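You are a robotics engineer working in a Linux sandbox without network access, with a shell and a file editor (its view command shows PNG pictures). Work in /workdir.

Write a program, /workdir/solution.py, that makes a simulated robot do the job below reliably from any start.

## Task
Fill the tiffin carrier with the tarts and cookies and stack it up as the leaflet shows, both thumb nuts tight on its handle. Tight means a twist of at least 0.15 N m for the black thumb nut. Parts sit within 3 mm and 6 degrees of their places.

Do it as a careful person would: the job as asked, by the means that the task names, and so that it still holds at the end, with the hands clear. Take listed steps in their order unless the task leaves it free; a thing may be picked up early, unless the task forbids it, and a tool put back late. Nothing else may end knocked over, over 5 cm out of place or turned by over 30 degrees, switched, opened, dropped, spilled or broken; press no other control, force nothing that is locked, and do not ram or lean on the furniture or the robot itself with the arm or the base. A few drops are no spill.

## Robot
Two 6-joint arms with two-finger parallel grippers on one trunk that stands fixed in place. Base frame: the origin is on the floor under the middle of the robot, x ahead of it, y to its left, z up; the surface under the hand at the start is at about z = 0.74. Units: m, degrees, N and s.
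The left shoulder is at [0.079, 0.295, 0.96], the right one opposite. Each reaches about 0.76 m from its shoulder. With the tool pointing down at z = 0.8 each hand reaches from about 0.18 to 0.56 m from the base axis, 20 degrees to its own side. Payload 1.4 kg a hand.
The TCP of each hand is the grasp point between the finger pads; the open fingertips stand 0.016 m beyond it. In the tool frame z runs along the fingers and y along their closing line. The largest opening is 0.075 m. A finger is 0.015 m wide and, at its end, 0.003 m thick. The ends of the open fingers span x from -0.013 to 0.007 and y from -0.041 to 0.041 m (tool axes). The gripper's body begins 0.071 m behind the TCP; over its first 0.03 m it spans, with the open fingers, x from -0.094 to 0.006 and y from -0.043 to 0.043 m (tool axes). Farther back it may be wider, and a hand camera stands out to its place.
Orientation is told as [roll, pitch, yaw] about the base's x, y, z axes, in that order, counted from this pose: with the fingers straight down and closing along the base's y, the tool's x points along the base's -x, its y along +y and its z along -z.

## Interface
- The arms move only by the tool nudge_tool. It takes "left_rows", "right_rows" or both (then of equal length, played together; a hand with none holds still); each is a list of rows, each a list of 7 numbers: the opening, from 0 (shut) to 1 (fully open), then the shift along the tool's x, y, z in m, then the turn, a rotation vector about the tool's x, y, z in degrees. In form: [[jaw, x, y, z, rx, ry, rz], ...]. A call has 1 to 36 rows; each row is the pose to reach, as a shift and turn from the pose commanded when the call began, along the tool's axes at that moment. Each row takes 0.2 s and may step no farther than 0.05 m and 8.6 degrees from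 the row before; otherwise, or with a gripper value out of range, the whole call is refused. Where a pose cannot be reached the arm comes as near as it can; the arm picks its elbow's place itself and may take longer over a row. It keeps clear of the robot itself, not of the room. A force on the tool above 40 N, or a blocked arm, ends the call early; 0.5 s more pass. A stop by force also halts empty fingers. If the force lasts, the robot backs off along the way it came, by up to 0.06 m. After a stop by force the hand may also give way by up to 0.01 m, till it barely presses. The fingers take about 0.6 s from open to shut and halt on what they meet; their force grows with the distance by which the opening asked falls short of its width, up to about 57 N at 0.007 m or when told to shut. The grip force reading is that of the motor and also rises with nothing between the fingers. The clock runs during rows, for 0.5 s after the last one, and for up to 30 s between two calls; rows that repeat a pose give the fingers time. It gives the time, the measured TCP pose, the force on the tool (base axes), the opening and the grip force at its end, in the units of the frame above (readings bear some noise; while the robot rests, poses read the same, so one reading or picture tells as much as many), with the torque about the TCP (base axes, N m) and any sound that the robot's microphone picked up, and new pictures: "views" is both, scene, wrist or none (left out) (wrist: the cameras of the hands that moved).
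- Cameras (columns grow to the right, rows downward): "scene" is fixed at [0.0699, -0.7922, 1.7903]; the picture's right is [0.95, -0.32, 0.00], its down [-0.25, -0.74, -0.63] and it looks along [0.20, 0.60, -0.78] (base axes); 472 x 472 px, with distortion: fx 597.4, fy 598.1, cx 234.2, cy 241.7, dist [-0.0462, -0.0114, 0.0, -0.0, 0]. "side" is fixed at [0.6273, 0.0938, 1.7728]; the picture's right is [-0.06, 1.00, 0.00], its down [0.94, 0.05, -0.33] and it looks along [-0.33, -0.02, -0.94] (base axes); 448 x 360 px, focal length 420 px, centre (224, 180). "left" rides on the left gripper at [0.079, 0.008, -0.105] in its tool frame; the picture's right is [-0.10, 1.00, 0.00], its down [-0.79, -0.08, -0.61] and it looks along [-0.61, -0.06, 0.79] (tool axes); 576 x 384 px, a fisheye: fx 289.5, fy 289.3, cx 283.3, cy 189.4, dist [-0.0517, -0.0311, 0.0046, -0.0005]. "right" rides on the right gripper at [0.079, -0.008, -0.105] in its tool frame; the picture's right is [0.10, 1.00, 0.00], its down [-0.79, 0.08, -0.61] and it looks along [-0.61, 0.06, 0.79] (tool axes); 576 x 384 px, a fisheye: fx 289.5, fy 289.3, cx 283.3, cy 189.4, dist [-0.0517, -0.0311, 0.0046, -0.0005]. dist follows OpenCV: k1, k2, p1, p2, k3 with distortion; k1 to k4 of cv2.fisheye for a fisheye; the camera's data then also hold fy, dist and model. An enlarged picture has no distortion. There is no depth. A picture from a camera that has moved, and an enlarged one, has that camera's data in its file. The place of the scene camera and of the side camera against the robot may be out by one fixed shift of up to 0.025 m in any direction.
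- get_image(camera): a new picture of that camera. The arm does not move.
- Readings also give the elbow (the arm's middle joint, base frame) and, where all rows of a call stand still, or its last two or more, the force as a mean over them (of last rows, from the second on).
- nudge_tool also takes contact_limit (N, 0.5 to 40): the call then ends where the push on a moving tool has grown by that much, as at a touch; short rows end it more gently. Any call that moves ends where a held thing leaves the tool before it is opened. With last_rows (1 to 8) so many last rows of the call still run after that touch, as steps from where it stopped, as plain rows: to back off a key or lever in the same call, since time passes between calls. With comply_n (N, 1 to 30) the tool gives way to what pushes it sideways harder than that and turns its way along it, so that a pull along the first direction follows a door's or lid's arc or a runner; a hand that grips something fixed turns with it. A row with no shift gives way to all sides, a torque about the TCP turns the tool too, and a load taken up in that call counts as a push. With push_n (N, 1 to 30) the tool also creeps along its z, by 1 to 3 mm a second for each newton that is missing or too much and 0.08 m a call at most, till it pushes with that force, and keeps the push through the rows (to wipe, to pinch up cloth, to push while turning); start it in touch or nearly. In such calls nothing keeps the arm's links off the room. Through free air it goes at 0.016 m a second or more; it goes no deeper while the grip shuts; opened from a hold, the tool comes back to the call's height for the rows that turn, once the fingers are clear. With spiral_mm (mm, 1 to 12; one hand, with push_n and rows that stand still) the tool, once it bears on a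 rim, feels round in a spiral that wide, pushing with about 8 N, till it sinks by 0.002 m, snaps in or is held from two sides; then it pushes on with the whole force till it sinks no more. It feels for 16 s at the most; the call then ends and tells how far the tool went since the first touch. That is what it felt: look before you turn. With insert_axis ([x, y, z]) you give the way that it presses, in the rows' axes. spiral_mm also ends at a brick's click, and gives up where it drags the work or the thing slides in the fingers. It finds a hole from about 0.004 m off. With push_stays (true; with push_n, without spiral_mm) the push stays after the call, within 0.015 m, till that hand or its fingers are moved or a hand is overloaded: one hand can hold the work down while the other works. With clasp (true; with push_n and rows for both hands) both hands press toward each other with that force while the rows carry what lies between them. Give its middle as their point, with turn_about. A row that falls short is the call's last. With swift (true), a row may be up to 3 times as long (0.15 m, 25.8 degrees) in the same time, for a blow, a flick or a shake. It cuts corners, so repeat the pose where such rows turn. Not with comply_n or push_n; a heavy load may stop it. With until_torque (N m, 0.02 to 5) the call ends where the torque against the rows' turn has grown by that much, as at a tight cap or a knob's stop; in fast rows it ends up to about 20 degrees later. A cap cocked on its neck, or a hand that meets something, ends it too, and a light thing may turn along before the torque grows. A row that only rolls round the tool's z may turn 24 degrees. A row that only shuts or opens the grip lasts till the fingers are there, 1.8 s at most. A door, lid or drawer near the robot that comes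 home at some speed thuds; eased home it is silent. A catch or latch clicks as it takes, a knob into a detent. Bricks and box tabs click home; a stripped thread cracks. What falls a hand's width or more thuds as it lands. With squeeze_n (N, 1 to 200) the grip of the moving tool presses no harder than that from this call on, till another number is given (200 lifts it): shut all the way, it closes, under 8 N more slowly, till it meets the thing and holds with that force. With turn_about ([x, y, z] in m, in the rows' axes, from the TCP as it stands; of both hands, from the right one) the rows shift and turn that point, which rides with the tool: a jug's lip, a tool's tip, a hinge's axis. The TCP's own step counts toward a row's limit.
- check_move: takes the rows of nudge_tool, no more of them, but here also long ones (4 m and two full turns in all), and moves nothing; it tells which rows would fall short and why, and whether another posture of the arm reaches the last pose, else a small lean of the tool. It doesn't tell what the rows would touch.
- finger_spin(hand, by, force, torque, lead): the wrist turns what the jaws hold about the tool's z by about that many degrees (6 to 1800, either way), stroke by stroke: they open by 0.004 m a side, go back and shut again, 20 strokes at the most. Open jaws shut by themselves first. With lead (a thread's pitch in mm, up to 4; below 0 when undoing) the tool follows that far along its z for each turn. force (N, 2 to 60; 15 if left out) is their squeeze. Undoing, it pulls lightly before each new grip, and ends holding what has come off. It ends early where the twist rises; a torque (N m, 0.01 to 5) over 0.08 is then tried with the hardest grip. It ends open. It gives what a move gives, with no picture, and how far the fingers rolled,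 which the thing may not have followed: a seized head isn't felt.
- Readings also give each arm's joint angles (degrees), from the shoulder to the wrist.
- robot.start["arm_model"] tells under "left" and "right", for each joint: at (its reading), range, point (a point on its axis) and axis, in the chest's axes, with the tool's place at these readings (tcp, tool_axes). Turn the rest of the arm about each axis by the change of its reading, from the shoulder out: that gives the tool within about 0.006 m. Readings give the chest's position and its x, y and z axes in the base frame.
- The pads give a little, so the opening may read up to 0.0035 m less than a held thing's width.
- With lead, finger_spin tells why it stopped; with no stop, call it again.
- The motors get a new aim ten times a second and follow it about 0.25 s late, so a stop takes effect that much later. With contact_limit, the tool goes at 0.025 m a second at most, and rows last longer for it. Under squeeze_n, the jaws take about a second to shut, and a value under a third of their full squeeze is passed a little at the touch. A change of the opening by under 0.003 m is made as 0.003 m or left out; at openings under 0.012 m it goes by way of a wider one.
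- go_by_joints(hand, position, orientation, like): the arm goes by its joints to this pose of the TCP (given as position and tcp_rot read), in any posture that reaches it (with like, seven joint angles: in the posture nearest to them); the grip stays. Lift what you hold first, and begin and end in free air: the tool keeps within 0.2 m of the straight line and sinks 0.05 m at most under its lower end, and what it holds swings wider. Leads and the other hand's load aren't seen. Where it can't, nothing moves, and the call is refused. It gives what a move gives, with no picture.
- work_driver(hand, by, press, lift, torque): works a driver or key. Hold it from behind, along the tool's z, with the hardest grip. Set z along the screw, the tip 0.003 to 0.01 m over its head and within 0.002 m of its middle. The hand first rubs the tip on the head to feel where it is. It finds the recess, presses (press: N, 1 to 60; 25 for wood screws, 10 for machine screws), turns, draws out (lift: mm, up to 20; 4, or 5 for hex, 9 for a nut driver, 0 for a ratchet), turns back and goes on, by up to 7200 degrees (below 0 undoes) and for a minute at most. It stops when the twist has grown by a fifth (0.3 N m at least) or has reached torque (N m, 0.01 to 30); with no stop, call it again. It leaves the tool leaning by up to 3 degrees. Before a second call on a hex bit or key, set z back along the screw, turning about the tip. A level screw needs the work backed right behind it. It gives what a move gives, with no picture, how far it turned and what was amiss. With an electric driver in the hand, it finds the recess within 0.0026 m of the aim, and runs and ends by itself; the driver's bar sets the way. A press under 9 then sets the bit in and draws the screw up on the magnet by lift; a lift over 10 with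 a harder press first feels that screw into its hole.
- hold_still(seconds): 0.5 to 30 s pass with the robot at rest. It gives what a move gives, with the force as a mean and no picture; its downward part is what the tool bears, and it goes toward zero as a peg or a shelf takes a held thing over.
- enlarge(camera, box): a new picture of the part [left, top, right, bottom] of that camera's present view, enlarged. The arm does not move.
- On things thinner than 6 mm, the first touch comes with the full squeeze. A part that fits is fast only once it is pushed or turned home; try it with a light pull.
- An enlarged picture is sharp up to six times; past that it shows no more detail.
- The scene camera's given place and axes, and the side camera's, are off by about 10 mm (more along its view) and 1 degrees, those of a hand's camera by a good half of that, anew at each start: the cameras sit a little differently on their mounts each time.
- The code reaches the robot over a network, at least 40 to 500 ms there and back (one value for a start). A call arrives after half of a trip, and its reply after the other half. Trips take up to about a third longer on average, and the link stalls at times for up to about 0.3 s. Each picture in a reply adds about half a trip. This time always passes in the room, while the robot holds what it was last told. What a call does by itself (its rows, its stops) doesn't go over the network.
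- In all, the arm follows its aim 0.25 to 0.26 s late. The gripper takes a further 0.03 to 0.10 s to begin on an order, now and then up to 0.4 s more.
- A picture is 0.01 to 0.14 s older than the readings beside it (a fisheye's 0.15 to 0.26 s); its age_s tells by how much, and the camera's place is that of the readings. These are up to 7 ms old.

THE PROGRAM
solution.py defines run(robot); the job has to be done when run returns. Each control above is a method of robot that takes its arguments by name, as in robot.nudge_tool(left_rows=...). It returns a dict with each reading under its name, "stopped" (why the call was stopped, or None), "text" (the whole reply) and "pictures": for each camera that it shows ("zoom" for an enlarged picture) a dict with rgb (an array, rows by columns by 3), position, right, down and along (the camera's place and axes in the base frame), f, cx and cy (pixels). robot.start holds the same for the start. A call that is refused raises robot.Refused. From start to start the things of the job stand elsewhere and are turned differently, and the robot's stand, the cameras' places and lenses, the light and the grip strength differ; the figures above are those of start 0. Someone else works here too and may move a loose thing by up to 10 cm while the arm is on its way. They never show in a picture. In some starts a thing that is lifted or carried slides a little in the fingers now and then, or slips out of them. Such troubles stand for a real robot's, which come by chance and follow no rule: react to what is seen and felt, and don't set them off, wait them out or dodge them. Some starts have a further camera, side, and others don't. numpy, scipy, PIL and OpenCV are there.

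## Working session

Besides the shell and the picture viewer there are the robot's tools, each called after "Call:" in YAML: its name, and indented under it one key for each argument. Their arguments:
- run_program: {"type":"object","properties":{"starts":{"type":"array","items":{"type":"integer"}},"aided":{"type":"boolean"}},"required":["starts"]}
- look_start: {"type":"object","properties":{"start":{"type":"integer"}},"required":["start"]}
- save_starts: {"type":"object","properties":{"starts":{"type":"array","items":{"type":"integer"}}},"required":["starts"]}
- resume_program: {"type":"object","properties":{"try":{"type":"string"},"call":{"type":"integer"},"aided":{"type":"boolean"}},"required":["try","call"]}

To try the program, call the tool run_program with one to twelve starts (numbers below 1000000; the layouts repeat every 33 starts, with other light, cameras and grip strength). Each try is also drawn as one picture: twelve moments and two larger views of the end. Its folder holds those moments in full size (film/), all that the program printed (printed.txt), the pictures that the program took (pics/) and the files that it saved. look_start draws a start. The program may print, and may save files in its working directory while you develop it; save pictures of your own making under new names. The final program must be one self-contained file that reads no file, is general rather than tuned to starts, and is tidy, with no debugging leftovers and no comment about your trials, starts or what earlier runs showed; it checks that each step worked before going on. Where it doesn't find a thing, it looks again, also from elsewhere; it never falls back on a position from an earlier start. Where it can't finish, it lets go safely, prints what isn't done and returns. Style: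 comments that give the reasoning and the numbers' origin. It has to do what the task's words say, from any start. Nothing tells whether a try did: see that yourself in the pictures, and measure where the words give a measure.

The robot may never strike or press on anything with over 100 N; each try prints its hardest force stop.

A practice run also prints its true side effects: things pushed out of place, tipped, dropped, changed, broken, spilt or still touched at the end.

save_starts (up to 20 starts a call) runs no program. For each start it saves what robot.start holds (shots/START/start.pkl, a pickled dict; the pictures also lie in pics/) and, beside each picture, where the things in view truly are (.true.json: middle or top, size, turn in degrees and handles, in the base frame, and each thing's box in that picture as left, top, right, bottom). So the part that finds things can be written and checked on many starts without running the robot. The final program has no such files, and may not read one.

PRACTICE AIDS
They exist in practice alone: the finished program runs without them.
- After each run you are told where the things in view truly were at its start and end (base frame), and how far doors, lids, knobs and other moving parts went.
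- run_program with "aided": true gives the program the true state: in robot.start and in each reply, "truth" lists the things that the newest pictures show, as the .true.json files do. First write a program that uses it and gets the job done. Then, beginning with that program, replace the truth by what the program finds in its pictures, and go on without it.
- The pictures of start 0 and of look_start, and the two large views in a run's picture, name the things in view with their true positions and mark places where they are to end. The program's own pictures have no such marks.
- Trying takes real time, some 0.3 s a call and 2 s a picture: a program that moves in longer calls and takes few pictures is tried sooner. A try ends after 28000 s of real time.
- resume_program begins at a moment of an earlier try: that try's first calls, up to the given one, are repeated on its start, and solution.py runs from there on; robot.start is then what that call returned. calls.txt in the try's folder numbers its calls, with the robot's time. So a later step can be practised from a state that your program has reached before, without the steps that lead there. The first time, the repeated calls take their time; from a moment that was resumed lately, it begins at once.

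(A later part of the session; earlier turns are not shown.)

```bash
cd /workdir && cat dev/x15.py dev/hook0.py dev/ed.py dev/p.sh; for s in 33 34 41 51 59; do echo == $s; grep -h twist runs/039_start$s/log.txt | awk '{printf "%s%s ", substr($2,1,1), $3}'; echo; done
```

```text
for _n in ('put_in', 'stack', 'review', 'start_nut', 'run_down', 'seat_base', 'first_survey', 'recover', 'tighten'):
    wrap_method(Job, _n, (lambda n: lambda s, *a, **k: (checkpoint(s) if n != 'first_survey' else 0, log('=====', n, [x for x in a if isinstance(x, str)], N())))(_n))
wrap_method(Job, 'review', None, lambda s, r, *a: log('   filling', ' | '.join(f1(pos(T) * 1000) for T in s.filling), ' off:', ' | '.join(f1(pos(inv(s.carrier.T) @ t.T) * 1000) for t in s.loose if s.in_carrier(t))))
def print(*a, **k):
    log(*a)
    if str(a[0]).startswith(('Setback', 'Not done', 'The carrier')): _print(N(), *a)
def run(robot):
    job, troubles = make(robot), (Failed, robot.Refused)
    if globals().get('BEFORE'): BEFORE(job)
    job.do(troubles)
    job.withdraw(troubles)
    undone = [words for words, _ in job.open_steps()]
    print("Not done: %s." % ", ".join(undone) if undone else "The carrier is filled and stacked, and both nuts are tight.")
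# ---- development only ----
import pickle, time
np.set_printoptions(suppress=True, linewidth=200, precision=2)
CALLS = open('calls.log', 'w') if 'STARTS' not in globals() and 'Fake' not in globals() and 'src' not in globals() else None
class Spy:
    def __init__(s, robot, start=None, n=0):
        s.robot = robot; s.start = start or robot.start; s.Refused = robot.Refused; s.n = n
    def __getattr__(s, name):
        if name.startswith('__') or name == 'robot': raise AttributeError(name)
        def f(**kw):
            r = getattr(s.robot, name)(**kw); s.n += 1; s.last = r
            if name == 'nudge_tool':
                for q in ('left', 'right'):
                    if q + '_rows' in kw: CALLS.write('%d %s rows %d pos %s rot %s F %s w %.1f gf %.1f %s\n' % (s.n, q, len(kw[q + '_rows']), r[q + '_position'], r[q + '_tcp_rot'], r[q + '_ft_force'], r[q + '_grip_width'] * 1000, r[q + '_grip_force'], {k: v for k, v in kw.items() if 'rows' not in k} or '')); CALLS.flush()
            odd = [l for l in r['text'].split('\n') if l and not l.startswith(('t:', 'left_', 'right_', 'chest ', 'left joints allow', 'right joints allow', 'stops so far'))]
            if odd and name not in ('enlarge', 'get_image'): print('  [%d %s] %s' % (s.n, name, ' | '.join(odd)[:400]))
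            return r
        return f
SHOTS = []
def overlay(view, things, name, others=True):
    im = view.rgb.copy()
    im[view.blocked > 0] = im[view.blocked > 0] * 0.7 + np.array([0, 0, 60])
    for k, t in enumerate(things):
        X = apply(t.T, t.outline(view, [o for o in things if o is not t and others], spacing=4)[0])
        for a in view.project(X): cv2.circle(im, tuple(np.round(a * 16).astype(int)), 13, [(0, 255, 0), (255, 0, 255), (0, 255, 255)][k % 3], -1, cv2.LINE_AA, 4)
    cv2.putText(im, name, (4, 14), 0, 0.5, (255, 0, 0), 1, cv2.LINE_AA)
    cv2.imwrite('o_%s.jpg' % name, im[..., ::-1], [1, 92])
    return im
def d6(A, B):
    d = gap(A, B); return np.r_[d[:3] * 1000, d[3:]]
def p6(T): return np.r_[pos(T) * 1000, Rotation.from_matrix(T[:3, :3]).as_euler('xyz', degrees=True)]
def state(a, tag=''):
    r = a.reply; print(tag, 'n', a.robot.n, 'T', p6(a.T @ TOOL_DOWN), 'F', r[a.side + '_ft_force'], 'Tq', r[a.side + '_ft_torque'], 'w', a.width, r[a.side + '_grip_force'])
def sub(fn, a, b, n=1):
    fn='/workdir/'+fn; s=open(fn).read(); assert s.count(a)>=1, (fn,a); assert n==0 or s.count(a)==1, ('many',fn,a); open(fn,'w').write(s.replace(a,b))
def between(fn, a, b, new):
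    fn='/workdir/'+fn; s=open(fn).read(); i=s.index(a); j=s.index(b,i) if b else len(s); open(fn,'w').write(s[:i]+new+s[j:])
#!/bin/bash
# p.sh RUN from to
awk -v a=$2 -v b=$3 '{n=$1; if ($1=="=====") n=$NF; gsub(/\[/,"",n)} n+0>=a && !f {f=1} n+0>b && f {exit} f' /workdir/runs/$1/log.txt | cut -c1-${W:-200} | grep -v "${X:-^ stock}"
== 33
l0.040 r0.040 l0.070 r0.060 l0.000 r0.120 l0.070 r0.110 r0.090 r0.090 r0.060 r0.050 l0.090 l0.110 l0.170 l0.260 l0.290 l0.330 r0.270 r0.270 r0.320 l0.260 l0.340 
== 34
l0.070 r0.060 r0.050 r0.090 r0.090 l0.080 l0.030 r0.070 l-0.020 r0.160 l0.110 l0.110 l0.080 l0.110 l0.170 l0.230 l0.270 l0.370 r0.240 r0.170 r0.220 r0.320 l0.300 l0.280 l0.140 l0.320 
== 41
r0.050 l0.020 r0.100 l0.080 r0.120 l0.050 l0.080 l0.010 r0.040 l0.040 l0.060 r0.070 r0.120 r0.080 r0.140 l0.060 l0.180 l0.310 l0.300 l0.390 r0.230 r0.360 l0.340 
== 51
l0.040 r0.080 r0.050 l0.020 r0.140 l0.100 l0.050 l0.090 l0.140 l0.230 l0.240 l0.310 l0.280 l0.210 l0.250 l0.300 l0.230 l0.220 l0.330 r0.270 r0.270 r0.330 l0.200 l0.210 l0.370 
== 59
r0.100 l-0.020 l0.010 l0.050 l0.160 r0.150 l0.320 r0.200 r0.450 l0.360 
```

```bash
cd /workdir && ls runs/039_start34 | grep -v '^o_\|^ck_\|^e_' ; cat runs/039_start34/printed.txt | tail -20; grep -n "tighten" -A70 runs/039_start34/log.txt | cut -c1-170 | tail -75
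```

```text
calls.log
calls.txt
film
film.png
log.txt
pics
printed.txt
solution.py
124 Setback with the four pineapple pastries: the pineapple is not at its place.
921 The carrier is filled and stacked, and both nuts are tight.
820:===== tighten [] 868
821-   870 fit base 0.65 d -2.7 0.8 -0.6 -0.7 -0.4 -1.4
822-   870 fit nut 0.64 d -0.0 -0.2 0.5 0.0 0.0 0.0
823-      nut left 111.46 carrier 411.6 92.2 743.4 -0.6 0.6 73.8 TRUE base [0.412, 0.095] -105.0 offs 1.0 0.7 1.3 1.3 2.3 0.4 1.5 0.8 0.7 1.4 0.4 0.8
824-   872 fit base 0.67 d 0.4 0.5 -0.1 -0.7 -0.5 0.0
825-   872 fit nut 0.67 d -0.0 -0.1 0.2 -0.0 -0.0 -0.0
826-      nut left 111.62 carrier 412.0 92.6 743.3 -0.6 0.5 73.8 TRUE base [0.412, 0.095] -105.0 offs 1.0 0.7 1.3 1.3 2.3 0.4 1.5 0.8 0.7 1.4 0.4 0.8
827-    stroke left yaw -31 tilt 36 .. yaw -84 tilt 36
828-   874 grip 0.0 -> 23.0 F 15.2
829-   876 fit base 0.63 d -2.6 3.4 2.3 0.5 -0.0 -0.0
830-   876 fit nut 0.63 d 0.1 -0.0 0.3 0.0 0.0 -0.0
831-      nut right 111.64 carrier 409.4 96.0 745.6 0.1 -0.5 73.8 TRUE base [0.412, 0.095] -105.0 offs 1.0 0.7 1.3 1.3 2.3 0.4 1.5 0.8 0.7 1.4 0.4 0.8
832-   878 fit base 0.61 d 1.1 -0.9 0.1 0.5 -0.2 -0.1
833-   878 fit nut 0.70 d 0.1 0.0 0.0 0.1 0.0 0.0
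834-      nut right 111.68 carrier 410.5 95.1 745.7 -0.0 -0.5 73.6 TRUE base [0.412, 0.095] -105.0 offs 1.0 0.7 1.3 1.3 2.3 0.4 1.5 0.8 0.7 1.4 0.4 0.8
835-    stroke right yaw 111 tilt 35 .. yaw 59 tilt 35
836-   882 grip 0.0 -> 23.4 F 8.4
837-   883 grip 0.0 -> 22.5 F 43.1
838-      twist left 0.170 w 22.5 yaw -37 tilt 36 F -0.2 0.6 0.3
839-      twist left 0.230 w 22.5 yaw -44 tilt 36 F -0.7 -0.1 0.6
840-      twist left 0.270 w 22.5 yaw -51 tilt 36 F -1.4 -0.1 -0.7
841-      twist left 0.370 w 22.5 yaw -58 tilt 36 F 0.2 -1.5 -0.2
842-   890 fit base 0.66 d 0.9 -2.5 -2.4 -0.7 -0.5 -0.4
843-   890 fit nut 0.66 d -0.1 -0.2 -0.1 -0.0 -0.0 0.0
844-      nut left 111.55 carrier 411.3 92.6 743.3 -0.6 0.5 73.2 TRUE base [0.411, 0.095] -106.0 offs 1.4 0.8 1.6 0.7 1.6 0.9 1.4 0.5 1.6 1.8 1.6 1.4
845-    stroke left yaw -32 tilt 36 .. yaw -84 tilt 36
846-   892 grip 0.0 -> 23.4 F 9.7
847-   893 grip 0.0 -> 22.9 F 41.8
848-      twist right 0.240 w 22.9 yaw 105 tilt 36 F 1.9 0.8 1.4
849-      twist right 0.170 w 22.9 yaw 98 tilt 36 F 1.4 0.1 0.4
850-      twist right 0.220 w 22.3 yaw 90 tilt 36 F 1.7 1.8 -0.2
851-      twist right 0.320 w 22.3 yaw 84 tilt 36 F 1.3 0.0 -0.7
852-   900 fit base 0.61 d -3.2 0.9 1.7 0.4 -0.0 -0.4
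853-   900 fit nut 0.71 d 0.0 0.0 0.0 0.1 0.1 0.0
854-      nut right 111.70 carrier 408.2 93.5 745.1 0.1 -0.4 72.9 TRUE base [0.411, 0.094] -107.0 offs 1.2 1.2 1.9 0.9 1.9 0.9 1.2 0.9 1.2 2.2 0.9 0.8
855-    stroke right yaw 110 tilt 35 .. yaw 58 tilt 35
856-   904 grip 0.0 -> 22.9 F 14.0
857-   905 grip 0.0 -> 22.7 F 42.0
858-      twist left 0.300 w 22.9 yaw -36 tilt 36 F -1.9 -0.8 -0.5
859-      twist left 0.280 w 22.7 yaw -44 tilt 36 F -1.3 -1.0 -0.3
860-      twist left 0.140 w 22.3 yaw -53 tilt 36 F 2.5 -1.1 0.4
861-      twist left 0.320 w 22.3 yaw -59 tilt 36 F -0.3 -0.7 0.3
862-   912 fit base 0.66 d 2.4 -2.4 -1.4 -0.6 -0.4 -1.3
863-   912 fit nut 0.63 d -0.1 -0.2 0.0 -0.0 -0.0 -0.0
864-      nut left 111.58 carrier 410.6 91.1 743.7 -0.6 0.4 71.6 TRUE base [0.411, 0.094] -108.0 offs 1.0 0.7 2.1 0.3 2.2 0.7 1.3 0.7 1.1 1.7 1.1 1.6
865-    stroke left yaw -33 tilt 36 .. yaw -86 tilt 36
866-   915 grip 0.0 -> 23.2 F 15.5
867-   916 grip 32.0 -> 32.2 F 0.1
868-   918 grip 32.0 -> 31.9 F 0.1
869-The carrier is filled and stacked, and both nuts are tight.
```

```bash
cd /workdir && cat dev/x22.py; cat dev/bumps.py; cat dev/plan.py | head -60; cat dev/s0.py dev/r0.py
```

```text
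def run(robot):
    J = make(robot); J.first_survey(); checkpoint(J)
    def st(arm): return '%.1f/%.1f%s' % (arm.width * 1000, arm.reply[arm.side + '_grip_force'], '!' if arm.reply['stopped'] else '')
    def rows(arm, ws, jig=0.0, **k):
        t0 = arm.reply['t']
        arm.call('nudge_tool', **{arm.side + '_rows': [[w / 75, jig * .001 * ((len(ws) - i + 1) % 2 or len(ws) == 1), 0, 0, 0, 0, jig * ((len(ws) - i + 1) % 2 or len(ws) == 1)] for i, w in enumerate(ws)]}, **k); arm.opening = ws[-1] * MM
        return st(arm) + '@%.1f' % (arm.reply['t'] - t0)
    variants = {
        'S2': lambda a, k: [rows(a, [0] * 3, squeeze_n=2)],
        'S2.5': lambda a, k: [rows(a, [0] * 3, squeeze_n=2.5)],
        'S3': lambda a, k: [rows(a, [0] * 3, squeeze_n=3)],
        'S1.6': lambda a, k: [rows(a, [0] * 3, squeeze_n=1.6)],
        'P28': lambda a, k: [rows(a, [28.3] * 3, squeeze_n=200)],
    }
    order = list(variants) * 2
    ps = [t for t in J.loose if t.kind == 'pastry' and t.doubt < .1]
    ps.sort(key=lambda t: norm(pos(t.T)[:2] - MIDDLE))
    for t in ps:
        if not order: break
        try:
            t.examined = True
            ms = J.takes(t, t.T)
            if not ms or ms[0].cost > 9: continue
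            m = ms[0]; arm, g = m.arm, m.grasp; t.T = m.start
            J.go(arm, raised(t.T @ g.T, HOVER), g.opening)
            if not J.look_at_part(arm, t): continue
            arm.follow([raised(t.T @ g.T, CLOSE)], pace=.01, shake=True, rest=0)
            if not J.look_at_part(arm, t): continue
            P = t.T @ g.T; arm.follow([P], pace=.01, shake=True, rest=0); arm.settle(P, within=1.4 * MM)
            v = order.pop(0); log('VAR', v, t.name, f1(pos(t.T) * 1000), arm.side)
            for k in range(42):
                out = variants[v](arm, k)
                if k % 14 == 6:
                    arm.follow([raised(P, .02)], pace=.01); out.append('up ' + st(arm)); arm.follow([P], pace=.005, shake=True); out.append('down ' + st(arm))
                log('RES', v, ' '.join(out))
                w = arm.width; rows(arm, [41.4 - 3 * (k % 3)] * 2)
                if w < .0226: break
            arm.follow([raised(arm.T, .045)])
        except (Failed, robot.Refused) as e:
            log('ERR', e)
def print(*a, **k): log(*a)
import re,glob,sys
import numpy as np
for d in sorted(glob.glob('/workdir/runs/%s_start*'%sys.argv[1])):
    L=open(d+'/log.txt').read().split('\n'); last=None; pick=[]; print(d.split('/')[-1])
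    for l in L:
        if ' pick ' in l: pick.append(l.strip()[:150])
        if l.startswith('====='): stage=l
        m=re.match(r'\s+(\d+) fit base ([\d.]+) d (.*)',l)
        if m:
            v=np.array(m[3].replace('FAILED','').split(),float)
            if abs(v[5])>2.2 or np.hypot(*v[:2])>7 or 'FAILED' in l: print('  ',last,'->',m[1],m[2],v,stage[6:],'|',pick[-1] if pick else '')
            last=m[1]
# offline run of the whole plan with perfect senses: python dev/plan.py layouts...
exec(open('/workdir/dev/r0.py').read())
import os
CK = {int(p.split('start')[1].split('/')[0]): p.split('/')[-2] for p in glob.glob('/workdir/runs/03[578]_start*/ck_0030.pkl')}
CK[18] = '037_start18'
def data_of(i):
    if i in CK: return start_of(i), pics_of(CK[i])[:14]
    st, S = survey_of(i); return st, [(s, p) for s, _, p in S]
def surveyed(i):
    fn = '/tmp/J%d.pkl' % i
    if os.path.exists(fn): return pickle.load(open(fn, 'rb'))
    st, P = data_of(i)
    J = Job(Fake(st)); J.tour = lambda sway: [(J.arms[s == 'right'], p) for s, p in P]
    J.first_survey(); del J.tour
    for a in J.arms: a.robot = None
    for k, c in list(globals().items()):
        if isinstance(c, type) and c.__module__ in ('__main__', 'builtins', 'x') and k in vars(_mod) and k != 'Fake':
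            try: c.__module__ = 'sol'
            except TypeError: pass
    pickle.dump(J, open(fn, 'wb')); return J
OUT = []
def stub():
    def follow(a, path, *p, **k):
        a.angles = a.angles_for(path[-1])
        if a.margin(np.array(path)).min() < -3: OUT.append('[margin %.0f]' % a.margin(np.array(path)).min())
        if a.load: a.load.T = a.T @ a.held
        return True
    Arm.follow = follow; Arm.settle = lambda *a, **k: None; Arm.look = lambda *a, **k: None; Arm.play_poses = lambda *a, **k: True
    def grip(a, o, **k): a.opening = o; a.width = o or CUR['w']
    Arm.grip = grip
    Handler.look_at_part = Handler.refit_load = lambda *a, **k: True; Stacker.look_at_work = lambda *a: None
    def inspect(s, arm, t):
        real = [x for x in CUR['tr'] if x['name'] in NAMES and norm(t.middle[:2] - x['centre'][:2]) < .016]
        if real: t.name, t.doubt = NAMES[real[0]['name']], 0
        elif t.name != 'nut' or t.doubt > SURE: s.loose.remove(t); OUT.append('mirage')
        t.examined = True
    Handler.inspect = inspect
    pick = Handler.pick
    def pick2(s, t, m):
        CUR['w'] = m.grasp.width; ex = t.examined; p = pos(t.T)
        r = pick(s, t, m)
        if r: OUT.append('%s%s%s:%.0f' % (t.name[:4], m.arm.side[0].upper(), '' if m.end is not None and norm(pos(m.end)[:2] - pos(s.carrier.T)[:2]) < .07 else '>', m.cost) + ('(%.0f,%.0f %s)' % (p[0] * 1000, p[1] * 1000, yt(m.start @ m.grasp.T)) if m.cost > 14 else ''))
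        return r
    Handler.pick = pick2
    def put_down(s, arm, place):
        t = arm.load; s.go(arm, raised(place, HOVER) @ inv(arm.held)); arm.follow([place @ inv(arm.held)]); s.let_go(arm); t.T, t.examined = place, True
    Handler.put_down = put_down
    def thread(s, arm, place): s.go(arm, s.aim(arm, place, ROD_TOP - HOLES[arm.load.kind] - place[2, 3] + 8 * MM)); arm.follow([s.aim(arm, place, ROD_TOP - HOLES[arm.load.kind] - place[2, 3] - 4 * MM)])
    Stacker.thread = thread
    def check(s, arm, name): s.stacked.append(name); s.carrier.shape, s.filling = stack_on(s.carrier.shape, KINDS[name], shift(z=LEVELS[name])), []
    Stacker.check_stacked = check
    def review(s): s.go_to_see(raised(s.carrier.T, LEVELS[s.stacked[-1]] + .015)); s.filled = len(s.stacked)
    Stacker.review = review
    Fastener.look_at_nut = lambda *a: True
    def fasten(s):
        for a in s.arms: s.park(a)
        for a in s.arms: s.straddle(a, 100)
        OUT.append('stroke %s' % [STROKE_STEP * (len(best_stroke(a, s.carrier.T)) - 1) for a in s.arms]); s.tight = True
    Fastener.fasten = fasten
CUR = {}
import pickle, sys, numpy as np, cv2, json, time
exec(open('/workdir/dev/src_all.py').read()) if False else None
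import glob
src = ''.join(open(f).read() for f in sorted(glob.glob('/workdir/src/*.py')))
exec(compile(src, 'src', 'exec'))
exec(compile(open('/workdir/dev/hook0.py').read(), 'hook0', 'exec'))
STARTS = [0,2,3,4,5,7,11,12,14,17,22,26]
def truth(i):
    T={}
    for c in ['scene','side','left','right']:
        try:
            for t in json.load(open('/workdir/shots/%d/pics/000_%s.true.json'%(i%33,c)))['things']: T[(t['name'],tuple(t['centre']))]=t
        except FileNotFoundError: pass
    return list(T.values())
def sheet(ims,nc,fn='/tmp/a.png',sc=1):
    if sc!=1: ims=[cv2.resize(i,None,fx=sc,fy=sc,interpolation=cv2.INTER_AREA if sc<1 else cv2.INTER_CUBIC) for i in ims]
    h=max(i.shape[0] for i in ims); w=max(i.shape[1] for i in ims); nr=-(-len(ims)//nc)
    W=np.zeros((nr*h,nc*w,3),np.uint8)
    for k,i in enumerate(ims): W[k//nc*h:k//nc*h+i.shape[0],k%nc*w:k%nc*w+i.shape[1]]=i if i.ndim==3 else i[...,None]
    cv2.imwrite(fn,W[...,::-1])
class Fake:
    def __init__(s, start): s.start = start
def survey_of(i, run='024'):
    return pickle.load(open('/workdir/runs/%s_start%d/survey.pkl' % (run, i), 'rb'))
def loaded(i, run='024'):
    st, S = survey_of(i, run)
    arms=[Arm(Fake(st), s) for s in ('left','right')]
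    for a in arms: a.find_mount([p for q,_,p in S if q==a.side])
    return arms, [arms[s=='right'].view_of(p,OPEN) for s,_,p in S]
def mosaic(views, h=0.0):
    P=ground(h); st=np.array([np.where(sees_well(v,P)[...,None], v.sample(v.rgb, v.project(P)).astype(np.float32), np.nan) for v in views])
    import warnings
    with warnings.catch_warnings():
        warnings.simplefilter('ignore'); return np.ascontiguousarray(np.nan_to_num(np.nanmedian(st,0)).astype(np.uint8))
def aligned(i, run='024'):
    arms,views=loaded(i, run)
    set_errors(arms,views,np.concatenate([e/ERROR_SPREAD for e,m in pickle.load(open('/tmp/cal%d.pkl'%i,'rb'))]))
    for a in arms: find_table_tint(a,views)
    return arms,views
def close_of(i, run='025'):
    D=pickle.load(open('/workdir/runs/%s_start%d/close.pkl'%(run,i),'rb')); arms={s:Arm(Fake(D['start']),s) for s in('left','right')}
    for a,(e,m,t) in zip(arms.values(),D['cal']): a.set_errors(e); a.mount=m; a.table_tint=t
    return D,arms
NAMES = {'baked pineapple tart': 'pineapple', 'chocolate tart': 'chocolate', 'cashew cookie': 'cashew'}
def mock(i, cls=None):
    R = (cls or Room)(Fake(pickle.load(open('/workdir/shots/%d/start.pkl' % (i % 33), 'rb'))))
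    for t in truth(i):
        if 'base' in t['name']: R.carrier = Thing('base', 'base', flat([*t['centre'][:2], TABLE], t['yaw']))
        elif 'tier' in t['name']: R.loose.append(Thing(t['name'].split()[0], 'tier', flat([*t['centre'][:2], TABLE], t['yaw'])))
        elif t['name'] in NAMES: R.loose.append(Thing(NAMES[t['name']], 'pastry', flat([*t['centre'][:2], t['centre'][2] - .0107]))); R.loose[-1].tilt = t['tilt']
    return R
def stacked_shape(n):
    parts = [('tier', .008), ('tier', .038), ('tier', .068), ('lid', .0975), ('handle', .1055)][:n]
    return Shape(*SHAPES['base'].solids, *[Placed(x, shift(z=z)) for k, z in parts for x in SHAPES[k].solids])
import types
_mod = types.ModuleType('sol'); sys.modules['sol'] = _mod
for _k, _c in list(globals().items()):
    if isinstance(_c, type): setattr(_mod, _k, _c)
def ck(run, n): return pickle.load(open('/workdir/runs/%s/ck_%04d.pkl' % (run, n), 'rb'))[0]
def yt(T): return 'yaw %.0f tilt %.0f' % (heading(np.cross(T[:3, 1], UP)), math.degrees(math.atan2(T[:3, 2] @ unit(np.cross(T[:3, 1], UP)), -T[2, 2])))
exec(open('/workdir/dev/s0.py').read())
def pics_of(run):
    out=[]
    for f in sorted(glob.glob('/workdir/runs/%s/pics/*.json'%run)):
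        b=f.split('/')[-1]
        if b.startswith('000') or not b.endswith(('left.json','right.json')): continue
        if len(out)>=14: break
        p=json.load(open(f)); p['rgb']=cv2.imread(f[:-4]+'png')[...,::-1].copy(); out.append((b[4:-5],p))
    return out
def start_of(i): return pickle.load(open('/workdir/shots/%d/start.pkl'%i,'rb'))
```

```bash
cd /workdir && for d in runs/039_start*; do echo "== $d"; cut -c1-150 $d/printed.txt | awk '{k=$0; sub(/^[0-9]+ /,"",k); if (k!=p) print; p=k}' ; done; grep -h -B3 "misses" runs/039_start*/log.txt | grep misses | awk 'NF==7 && $4<-2.2 && $7<-2.2' | awk '{printf "%s %s %s %s %s %s | ", $2,$3,$4,$5,$6,$7}'
```

```text
== runs/039_start33
218 Setback with the yellow tier: the yellow slipped in the fingers.
1005 The carrier is filled and stacked, and both nuts are tight.
== runs/039_start34
124 Setback with the four pineapple pastries: the pineapple is not at its place.
921 The carrier is filled and stacked, and both nuts are tight.
== runs/039_start35
613 Setback with putting on the nuts: the nut did not stay on its rod.
710 Setback with putting on the nuts: no hand can bring the nut to its place.
1016 Not done: putting on the nuts, tightening the nuts.
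== runs/039_start38
202 Setback with the four pineapple pastries: the pineapple is not at its place.
507 Setback with the four cashew pastries: the carrier is not at its place.
676 Setback with the handle: no handle is to be seen.
713 Setback with the handle: the handle does not sit in its place.
930 Not done: the handle, putting on the nuts, tightening the nuts.
== runs/039_start41
260 Setback with the four pineapple pastries: the pineapple slipped in the fingers.
347 Setback with the four pineapple pastries: the pineapple did not come up with the hand.
579 Setback with the four pineapple pastries: the pineapple slipped in the fingers.
1382 The carrier is filled and stacked, and both nuts are tight.
== runs/039_start44
116 Setback with the four pineapple pastries: the pineapple is not at its place.
206 Setback with the four pineapple pastries: the pineapple did not come up with the hand.
345 Setback with the four pineapple pastries: no hand can bring the pineapple to its place.
512 Setback with the four chocolate pastries: the chocolate did not come up with the hand.
1014 Not done: the four chocolate pastries, the pink tier, the four cashew pastries, the lid, the handle, putting on the nuts, tightening the nuts.
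== runs/039_start50
57 Setback with the green tier: the green is not to be seen in the hand.
61 Setback with the green tier: something lies where the green was to go.
63 Setback with the green tier: there is no place to set the green down.
75 Setback in withdrawing: there is no place to set the green down.
80 Not done: the green tier, the four pineapple pastries, the yellow tier, the four chocolate pastries, the pink tier, the four cashew pastries, the l
== runs/039_start51
969 The carrier is filled and stacked, and both nuts are tight.
== runs/039_start56
284 Setback with the four chocolate pastries: the chocolate is not to be seen in the tier.
346 Setback with the four chocolate pastries: no hand can bring the chocolate to its place.
657 Setback with the four chocolate pastries: the chocolate is not at its place.
714 Setback with the four chocolate pastries: no hand can bring the chocolate to its place.
715 Not done: the four chocolate pastries, the pink tier, the four cashew pastries, the lid, the handle, putting on the nuts, tightening the nuts.
== runs/039_start59
471 Setback with the four cashew pastries: the cashew is not to be seen in the hand.
582 Setback with the four cashew pastries: the cashew did not come up with the hand.
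766 Setback with the four cashew pastries: no hand can bring the cashew to its place.
1231 The carrier is filled and stacked, and both nuts are tight.
== runs/039_start60
38 Setback with the green tier: the green is not at its place.
330 Setback with the four chocolate pastries: the carrier is not at its place.
384 Setback with the four chocolate pastries: no hand can bring the chocolate to its place.
871 Setback with the four chocolate pastries: the chocolate did not come up with the hand.
872 Not done: the four chocolate pastries, the pink tier, the four cashew pastries, the lid, the handle, putting on the nuts, tightening the nuts.
== runs/039_start65
336 Setback with the four chocolate pastries: the chocolate did not come up with the hand.
556 Setback with the four chocolate pastries: the chocolate is not to be seen in the hand.
671 Setback with the four chocolate pastries: the chocolate did not come up with the hand.
898 Setback with the four chocolate pastries: the chocolate is not to be seen in the tier.
899 Not done: the four chocolate pastries, the pink tier, the four cashew pastries, the lid, the handle, putting on the nuts, tightening the nuts.
1.1 -3.0 -6.8 1.1 1.2 -5.8 | 1.1 0.3 -5.8 1.1 1.0 -4.5 | -0.4 -0.4 -5.1 -0.4 -0.4 -4.4 | 0.2 -1.2 -7.4 0.2 0.6 -6.6 | -0.6 -1.2 -2.8 -0.6 -0.8 -2.5 | 0.5 0.6 -5.4 0.5 -0.8 -5.6 | -0.5 0.6 -7.0 -0.5 0.2 -6.6 | -0.5 -0.4 -4.9 -0.5 -0.5 -4.2 | -0.2 -0.1 -3.2 -0.2 -0.2 -2.8 | -0.2 -0.8 -3.0 -0.2 -0.2 -2.7 | -0.8 0.5 -4.6 -0.8 -0.3 -4.4 | -0.4 -0.8 -3.2 -0.4 -0.5 -3.3 | -0.1 -0.0 -5.0 -0.1 0.0 -4.3 | -0.3 0.4 -3.5 -0.3 0.1 -2.9 | 0.2 0.1 -3.7 0.2 0.3 -4.0 | 0.6 -0.2 -5.0 0.6 0.2 -3.6 | 0.0 -0.9 -6.9 0.0 -0.4 -7.4 | -0.6 -0.1 -6.8 -0.6 -0.3 -6.1 | 0.6 1.8 -3.9 0.6 1.4 -4.4 | 0.4 -0.0 -2.8 0.4 -0.4 -2.4 | -0.3 -0.3 -8.8 -0.3 -0.2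 -8.4 | -0.9 -0.3 -6.7 -0.9 -0.4 -6.5 | 0.1 -0.2 -4.4 0.1 0.3 -4.7 | 0.2 -0.3 -6.8 0.2 0.1 -6.7 | 0.1 -0.8 -8.1 0.1 0.8 -7.1 | 0.5 -0.7 -2.5 0.5 -0.5 -3.1 | -0.0 -1.3 -5.0 -0.0 0.0 -4.9 | -0.1 1.5 -8.8 -0.0 -0.7 -9.0 | 0.2 -0.2 -5.1 0.2 -0.8 -5.6 | 0.2 -0.4 -5.4 0.2 -0.1 -5.1 | 0.6 0.1 -8.3 0.6 -0.0 -8.1 | 0.0 -0.2 -5.9 0.0 -0.1 -6.0 | -0.1 0.4 -3.0 -0.1 0.2 -3.0 | -0.6 0.6 -7.2 -0.6 -0.7 -7.0 | -0.6 -0.2 -5.5 -0.6 -0.1 -5.6 | -0.0 -0.6 -2.5 -0.0 -0.7 -3.3 | -0.5 0.9 -6.1 -0.5 0.6 -5.9 | -0.1 0.3 -4.1 -0.1 -0.1 -4.0 | 0.1 0.1 -4.0 0.1 -0.2 -5.1 | -0.2 -0.5 -4.5 -0.2 -0.6 -4.4 | -0.6 -0.0 -4.0 -0.6 -0.2 -3.9 | 0.7 0.2 -5.8 0.7 -0.2 -6.9 | 
```

```bash
cd /workdir && X='^ stock' dev/p.sh 039_start50 44 66; cat dev/v.py; ls runs/039_start50/o_* | tail -12
```

```text
   45 fit base 0.70 d -0.3 -1.3 4.8 -0.4 -0.1 0.2
   45 fit green 0.84 d 0.1 -0.2 0.4 -0.0 0.2 0.1
      in hand -0.1 0.2 -1.0 0.2 0.5 0.3
       TRUE base [0.537, -0.046] -91.0 offs 
   48 fit base 0.72 d 0.7 0.4 0.3 -0.5 -0.3 -0.1
   48 fit green 0.83 d 1.0 -0.1 -0.2 -0.0 -0.2 -0.0
      in hand -0.7 0.1 -0.3 0.2 0.3 0.2
       TRUE base [0.537, -0.046] -91.0 offs 
      misses -0.4 -0.1 1.7 -0.4 -0.0 0.9
   50 fit base 0.71 d -0.3 -0.4 -0.3 -0.4 -0.2 0.0
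   50 fit green 0.82 d -0.2 -0.4 -0.2 -0.0 -0.0 0.5
      in hand -0.4 -0.3 -0.3 -0.1 0.3 -0.2
       TRUE base [0.537, -0.046] -91.0 offs 
      misses -1.1 -0.3 -2.3 -1.1 -1.2 -2.1
   53 fit base 0.70 d 0.2 0.3 -0.1 -0.4 -0.3 0.2
   53 fit green 0.83 d 0.5 0.3 -0.1 -0.0 0.1 -0.4
      in hand -0.8 -0.0 0.1 0.1 0.4 0.1
       TRUE base [0.537, -0.046] -91.0 offs 
      misses 0.6 -0.4 5.3 0.6 0.7 5.1
   55 fit base 0.71 d -0.4 -0.7 0.2 -0.4 -0.2 -0.3
   55 fit green 0.82 d -0.5 -0.0 0.1 0.0 -0.0 -0.3
      in hand -0.5 -0.1 -0.3 0.2 0.4 0.4
       TRUE base [0.537, -0.046] -91.0 offs 
      misses -0.0 -1.3 -5.0 -0.0 0.0 -4.9
   57 fit base 0.49 d -0.3 0.2 -0.0 -0.0 -0.0 -0.1
   57 fit green 0.00 d 0.0 0.0 0.0 0.0 0.0 0.0  FAILED
      in hand -0.5 -0.1 -0.3 0.2 0.4 0.4
Setback with the green tier: the green is not to be seen in the hand.
===== recover [] 57
   59 fit green 0.00 d 0.0 0.0 0.0 0.0 0.0 0.0  FAILED
      in hand -0.5 -0.1 -0.3 0.2 0.4 0.4
   61 fit green 0.82 d -0.1 0.2 -0.2 -0.0 -0.0 0.3
      in hand -0.3 0.1 -0.2 0.1 0.3 0.1
Setback with the green tier: something lies where the green was to go.
===== recover [] 61
   63 fit green 0.81 d -0.0 -0.1 -0.1 0.1 0.2 0.7
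      in hand -0.2 0.1 -0.2 -0.4 0.5 -0.3
Setback with the green tier: there is no place to set the green down.
===== recover [] 63
   65 fit green 0.81 d 0.2 0.0 0.0 0.0 0.0 0.1
      in hand -0.4 0.1 -0.1 -0.5 0.5 -0.3
Setback with the green tier: there is no place to set the green down.
===== recover [] 65
import sys, cv2, numpy as np
run=sys.argv[1]; ids=sys.argv[2].split(','); nc=int(sys.argv[3]) if len(sys.argv)>3 else 3; sc=float(sys.argv[4]) if len(sys.argv)>4 else 1
ims=[cv2.imread('/workdir/runs/%s/o_%04d.jpg'%(run,int(i))) for i in ids]
ims=[cv2.resize(i,None,fx=sc,fy=sc,interpolation=cv2.INTER_AREA) for i in ims]
h=max(i.shape[0] for i in ims); w=max(i.shape[1] for i in ims); nr=-(-len(ims)//nc)
W=np.zeros((nr*h,nc*w,3),np.uint8)
for k,i in enumerate(ims): W[k//nc*h:k//nc*h+i.shape[0],k%nc*w:k%nc*w+i.shape[1]]=i
cv2.imwrite('/tmp/a.png',W); print(W.shape)
runs/039_start50/o_0057.jpg
runs/039_start50/o_0059.jpg
runs/039_start50/o_0061.jpg
runs/039_start50/o_0063.jpg
runs/039_start50/o_0065.jpg
runs/039_start50/o_0067.jpg
runs/039_start50/o_0069.jpg
runs/039_start50/o_0071.jpg
runs/039_start50/o_0073.jpg
runs/039_start50/o_0075.jpg
runs/039_start50/o_0077.jpg
runs/039_start50/o_0079.jpg
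```

```bash
cd /workdir && python dev/v.py 039_start50 55,57,61 3 0.8; grep pick runs/039_start50/log.txt
```

```text
(461, 1383, 3)
 34 pick green at 421.8 249.1 740.0 lean 0 left cost 4.9 yaw -81 tilt 40 -> 536.9 -48.8 748.0 lean 0 yaw -1 tilt 40
```

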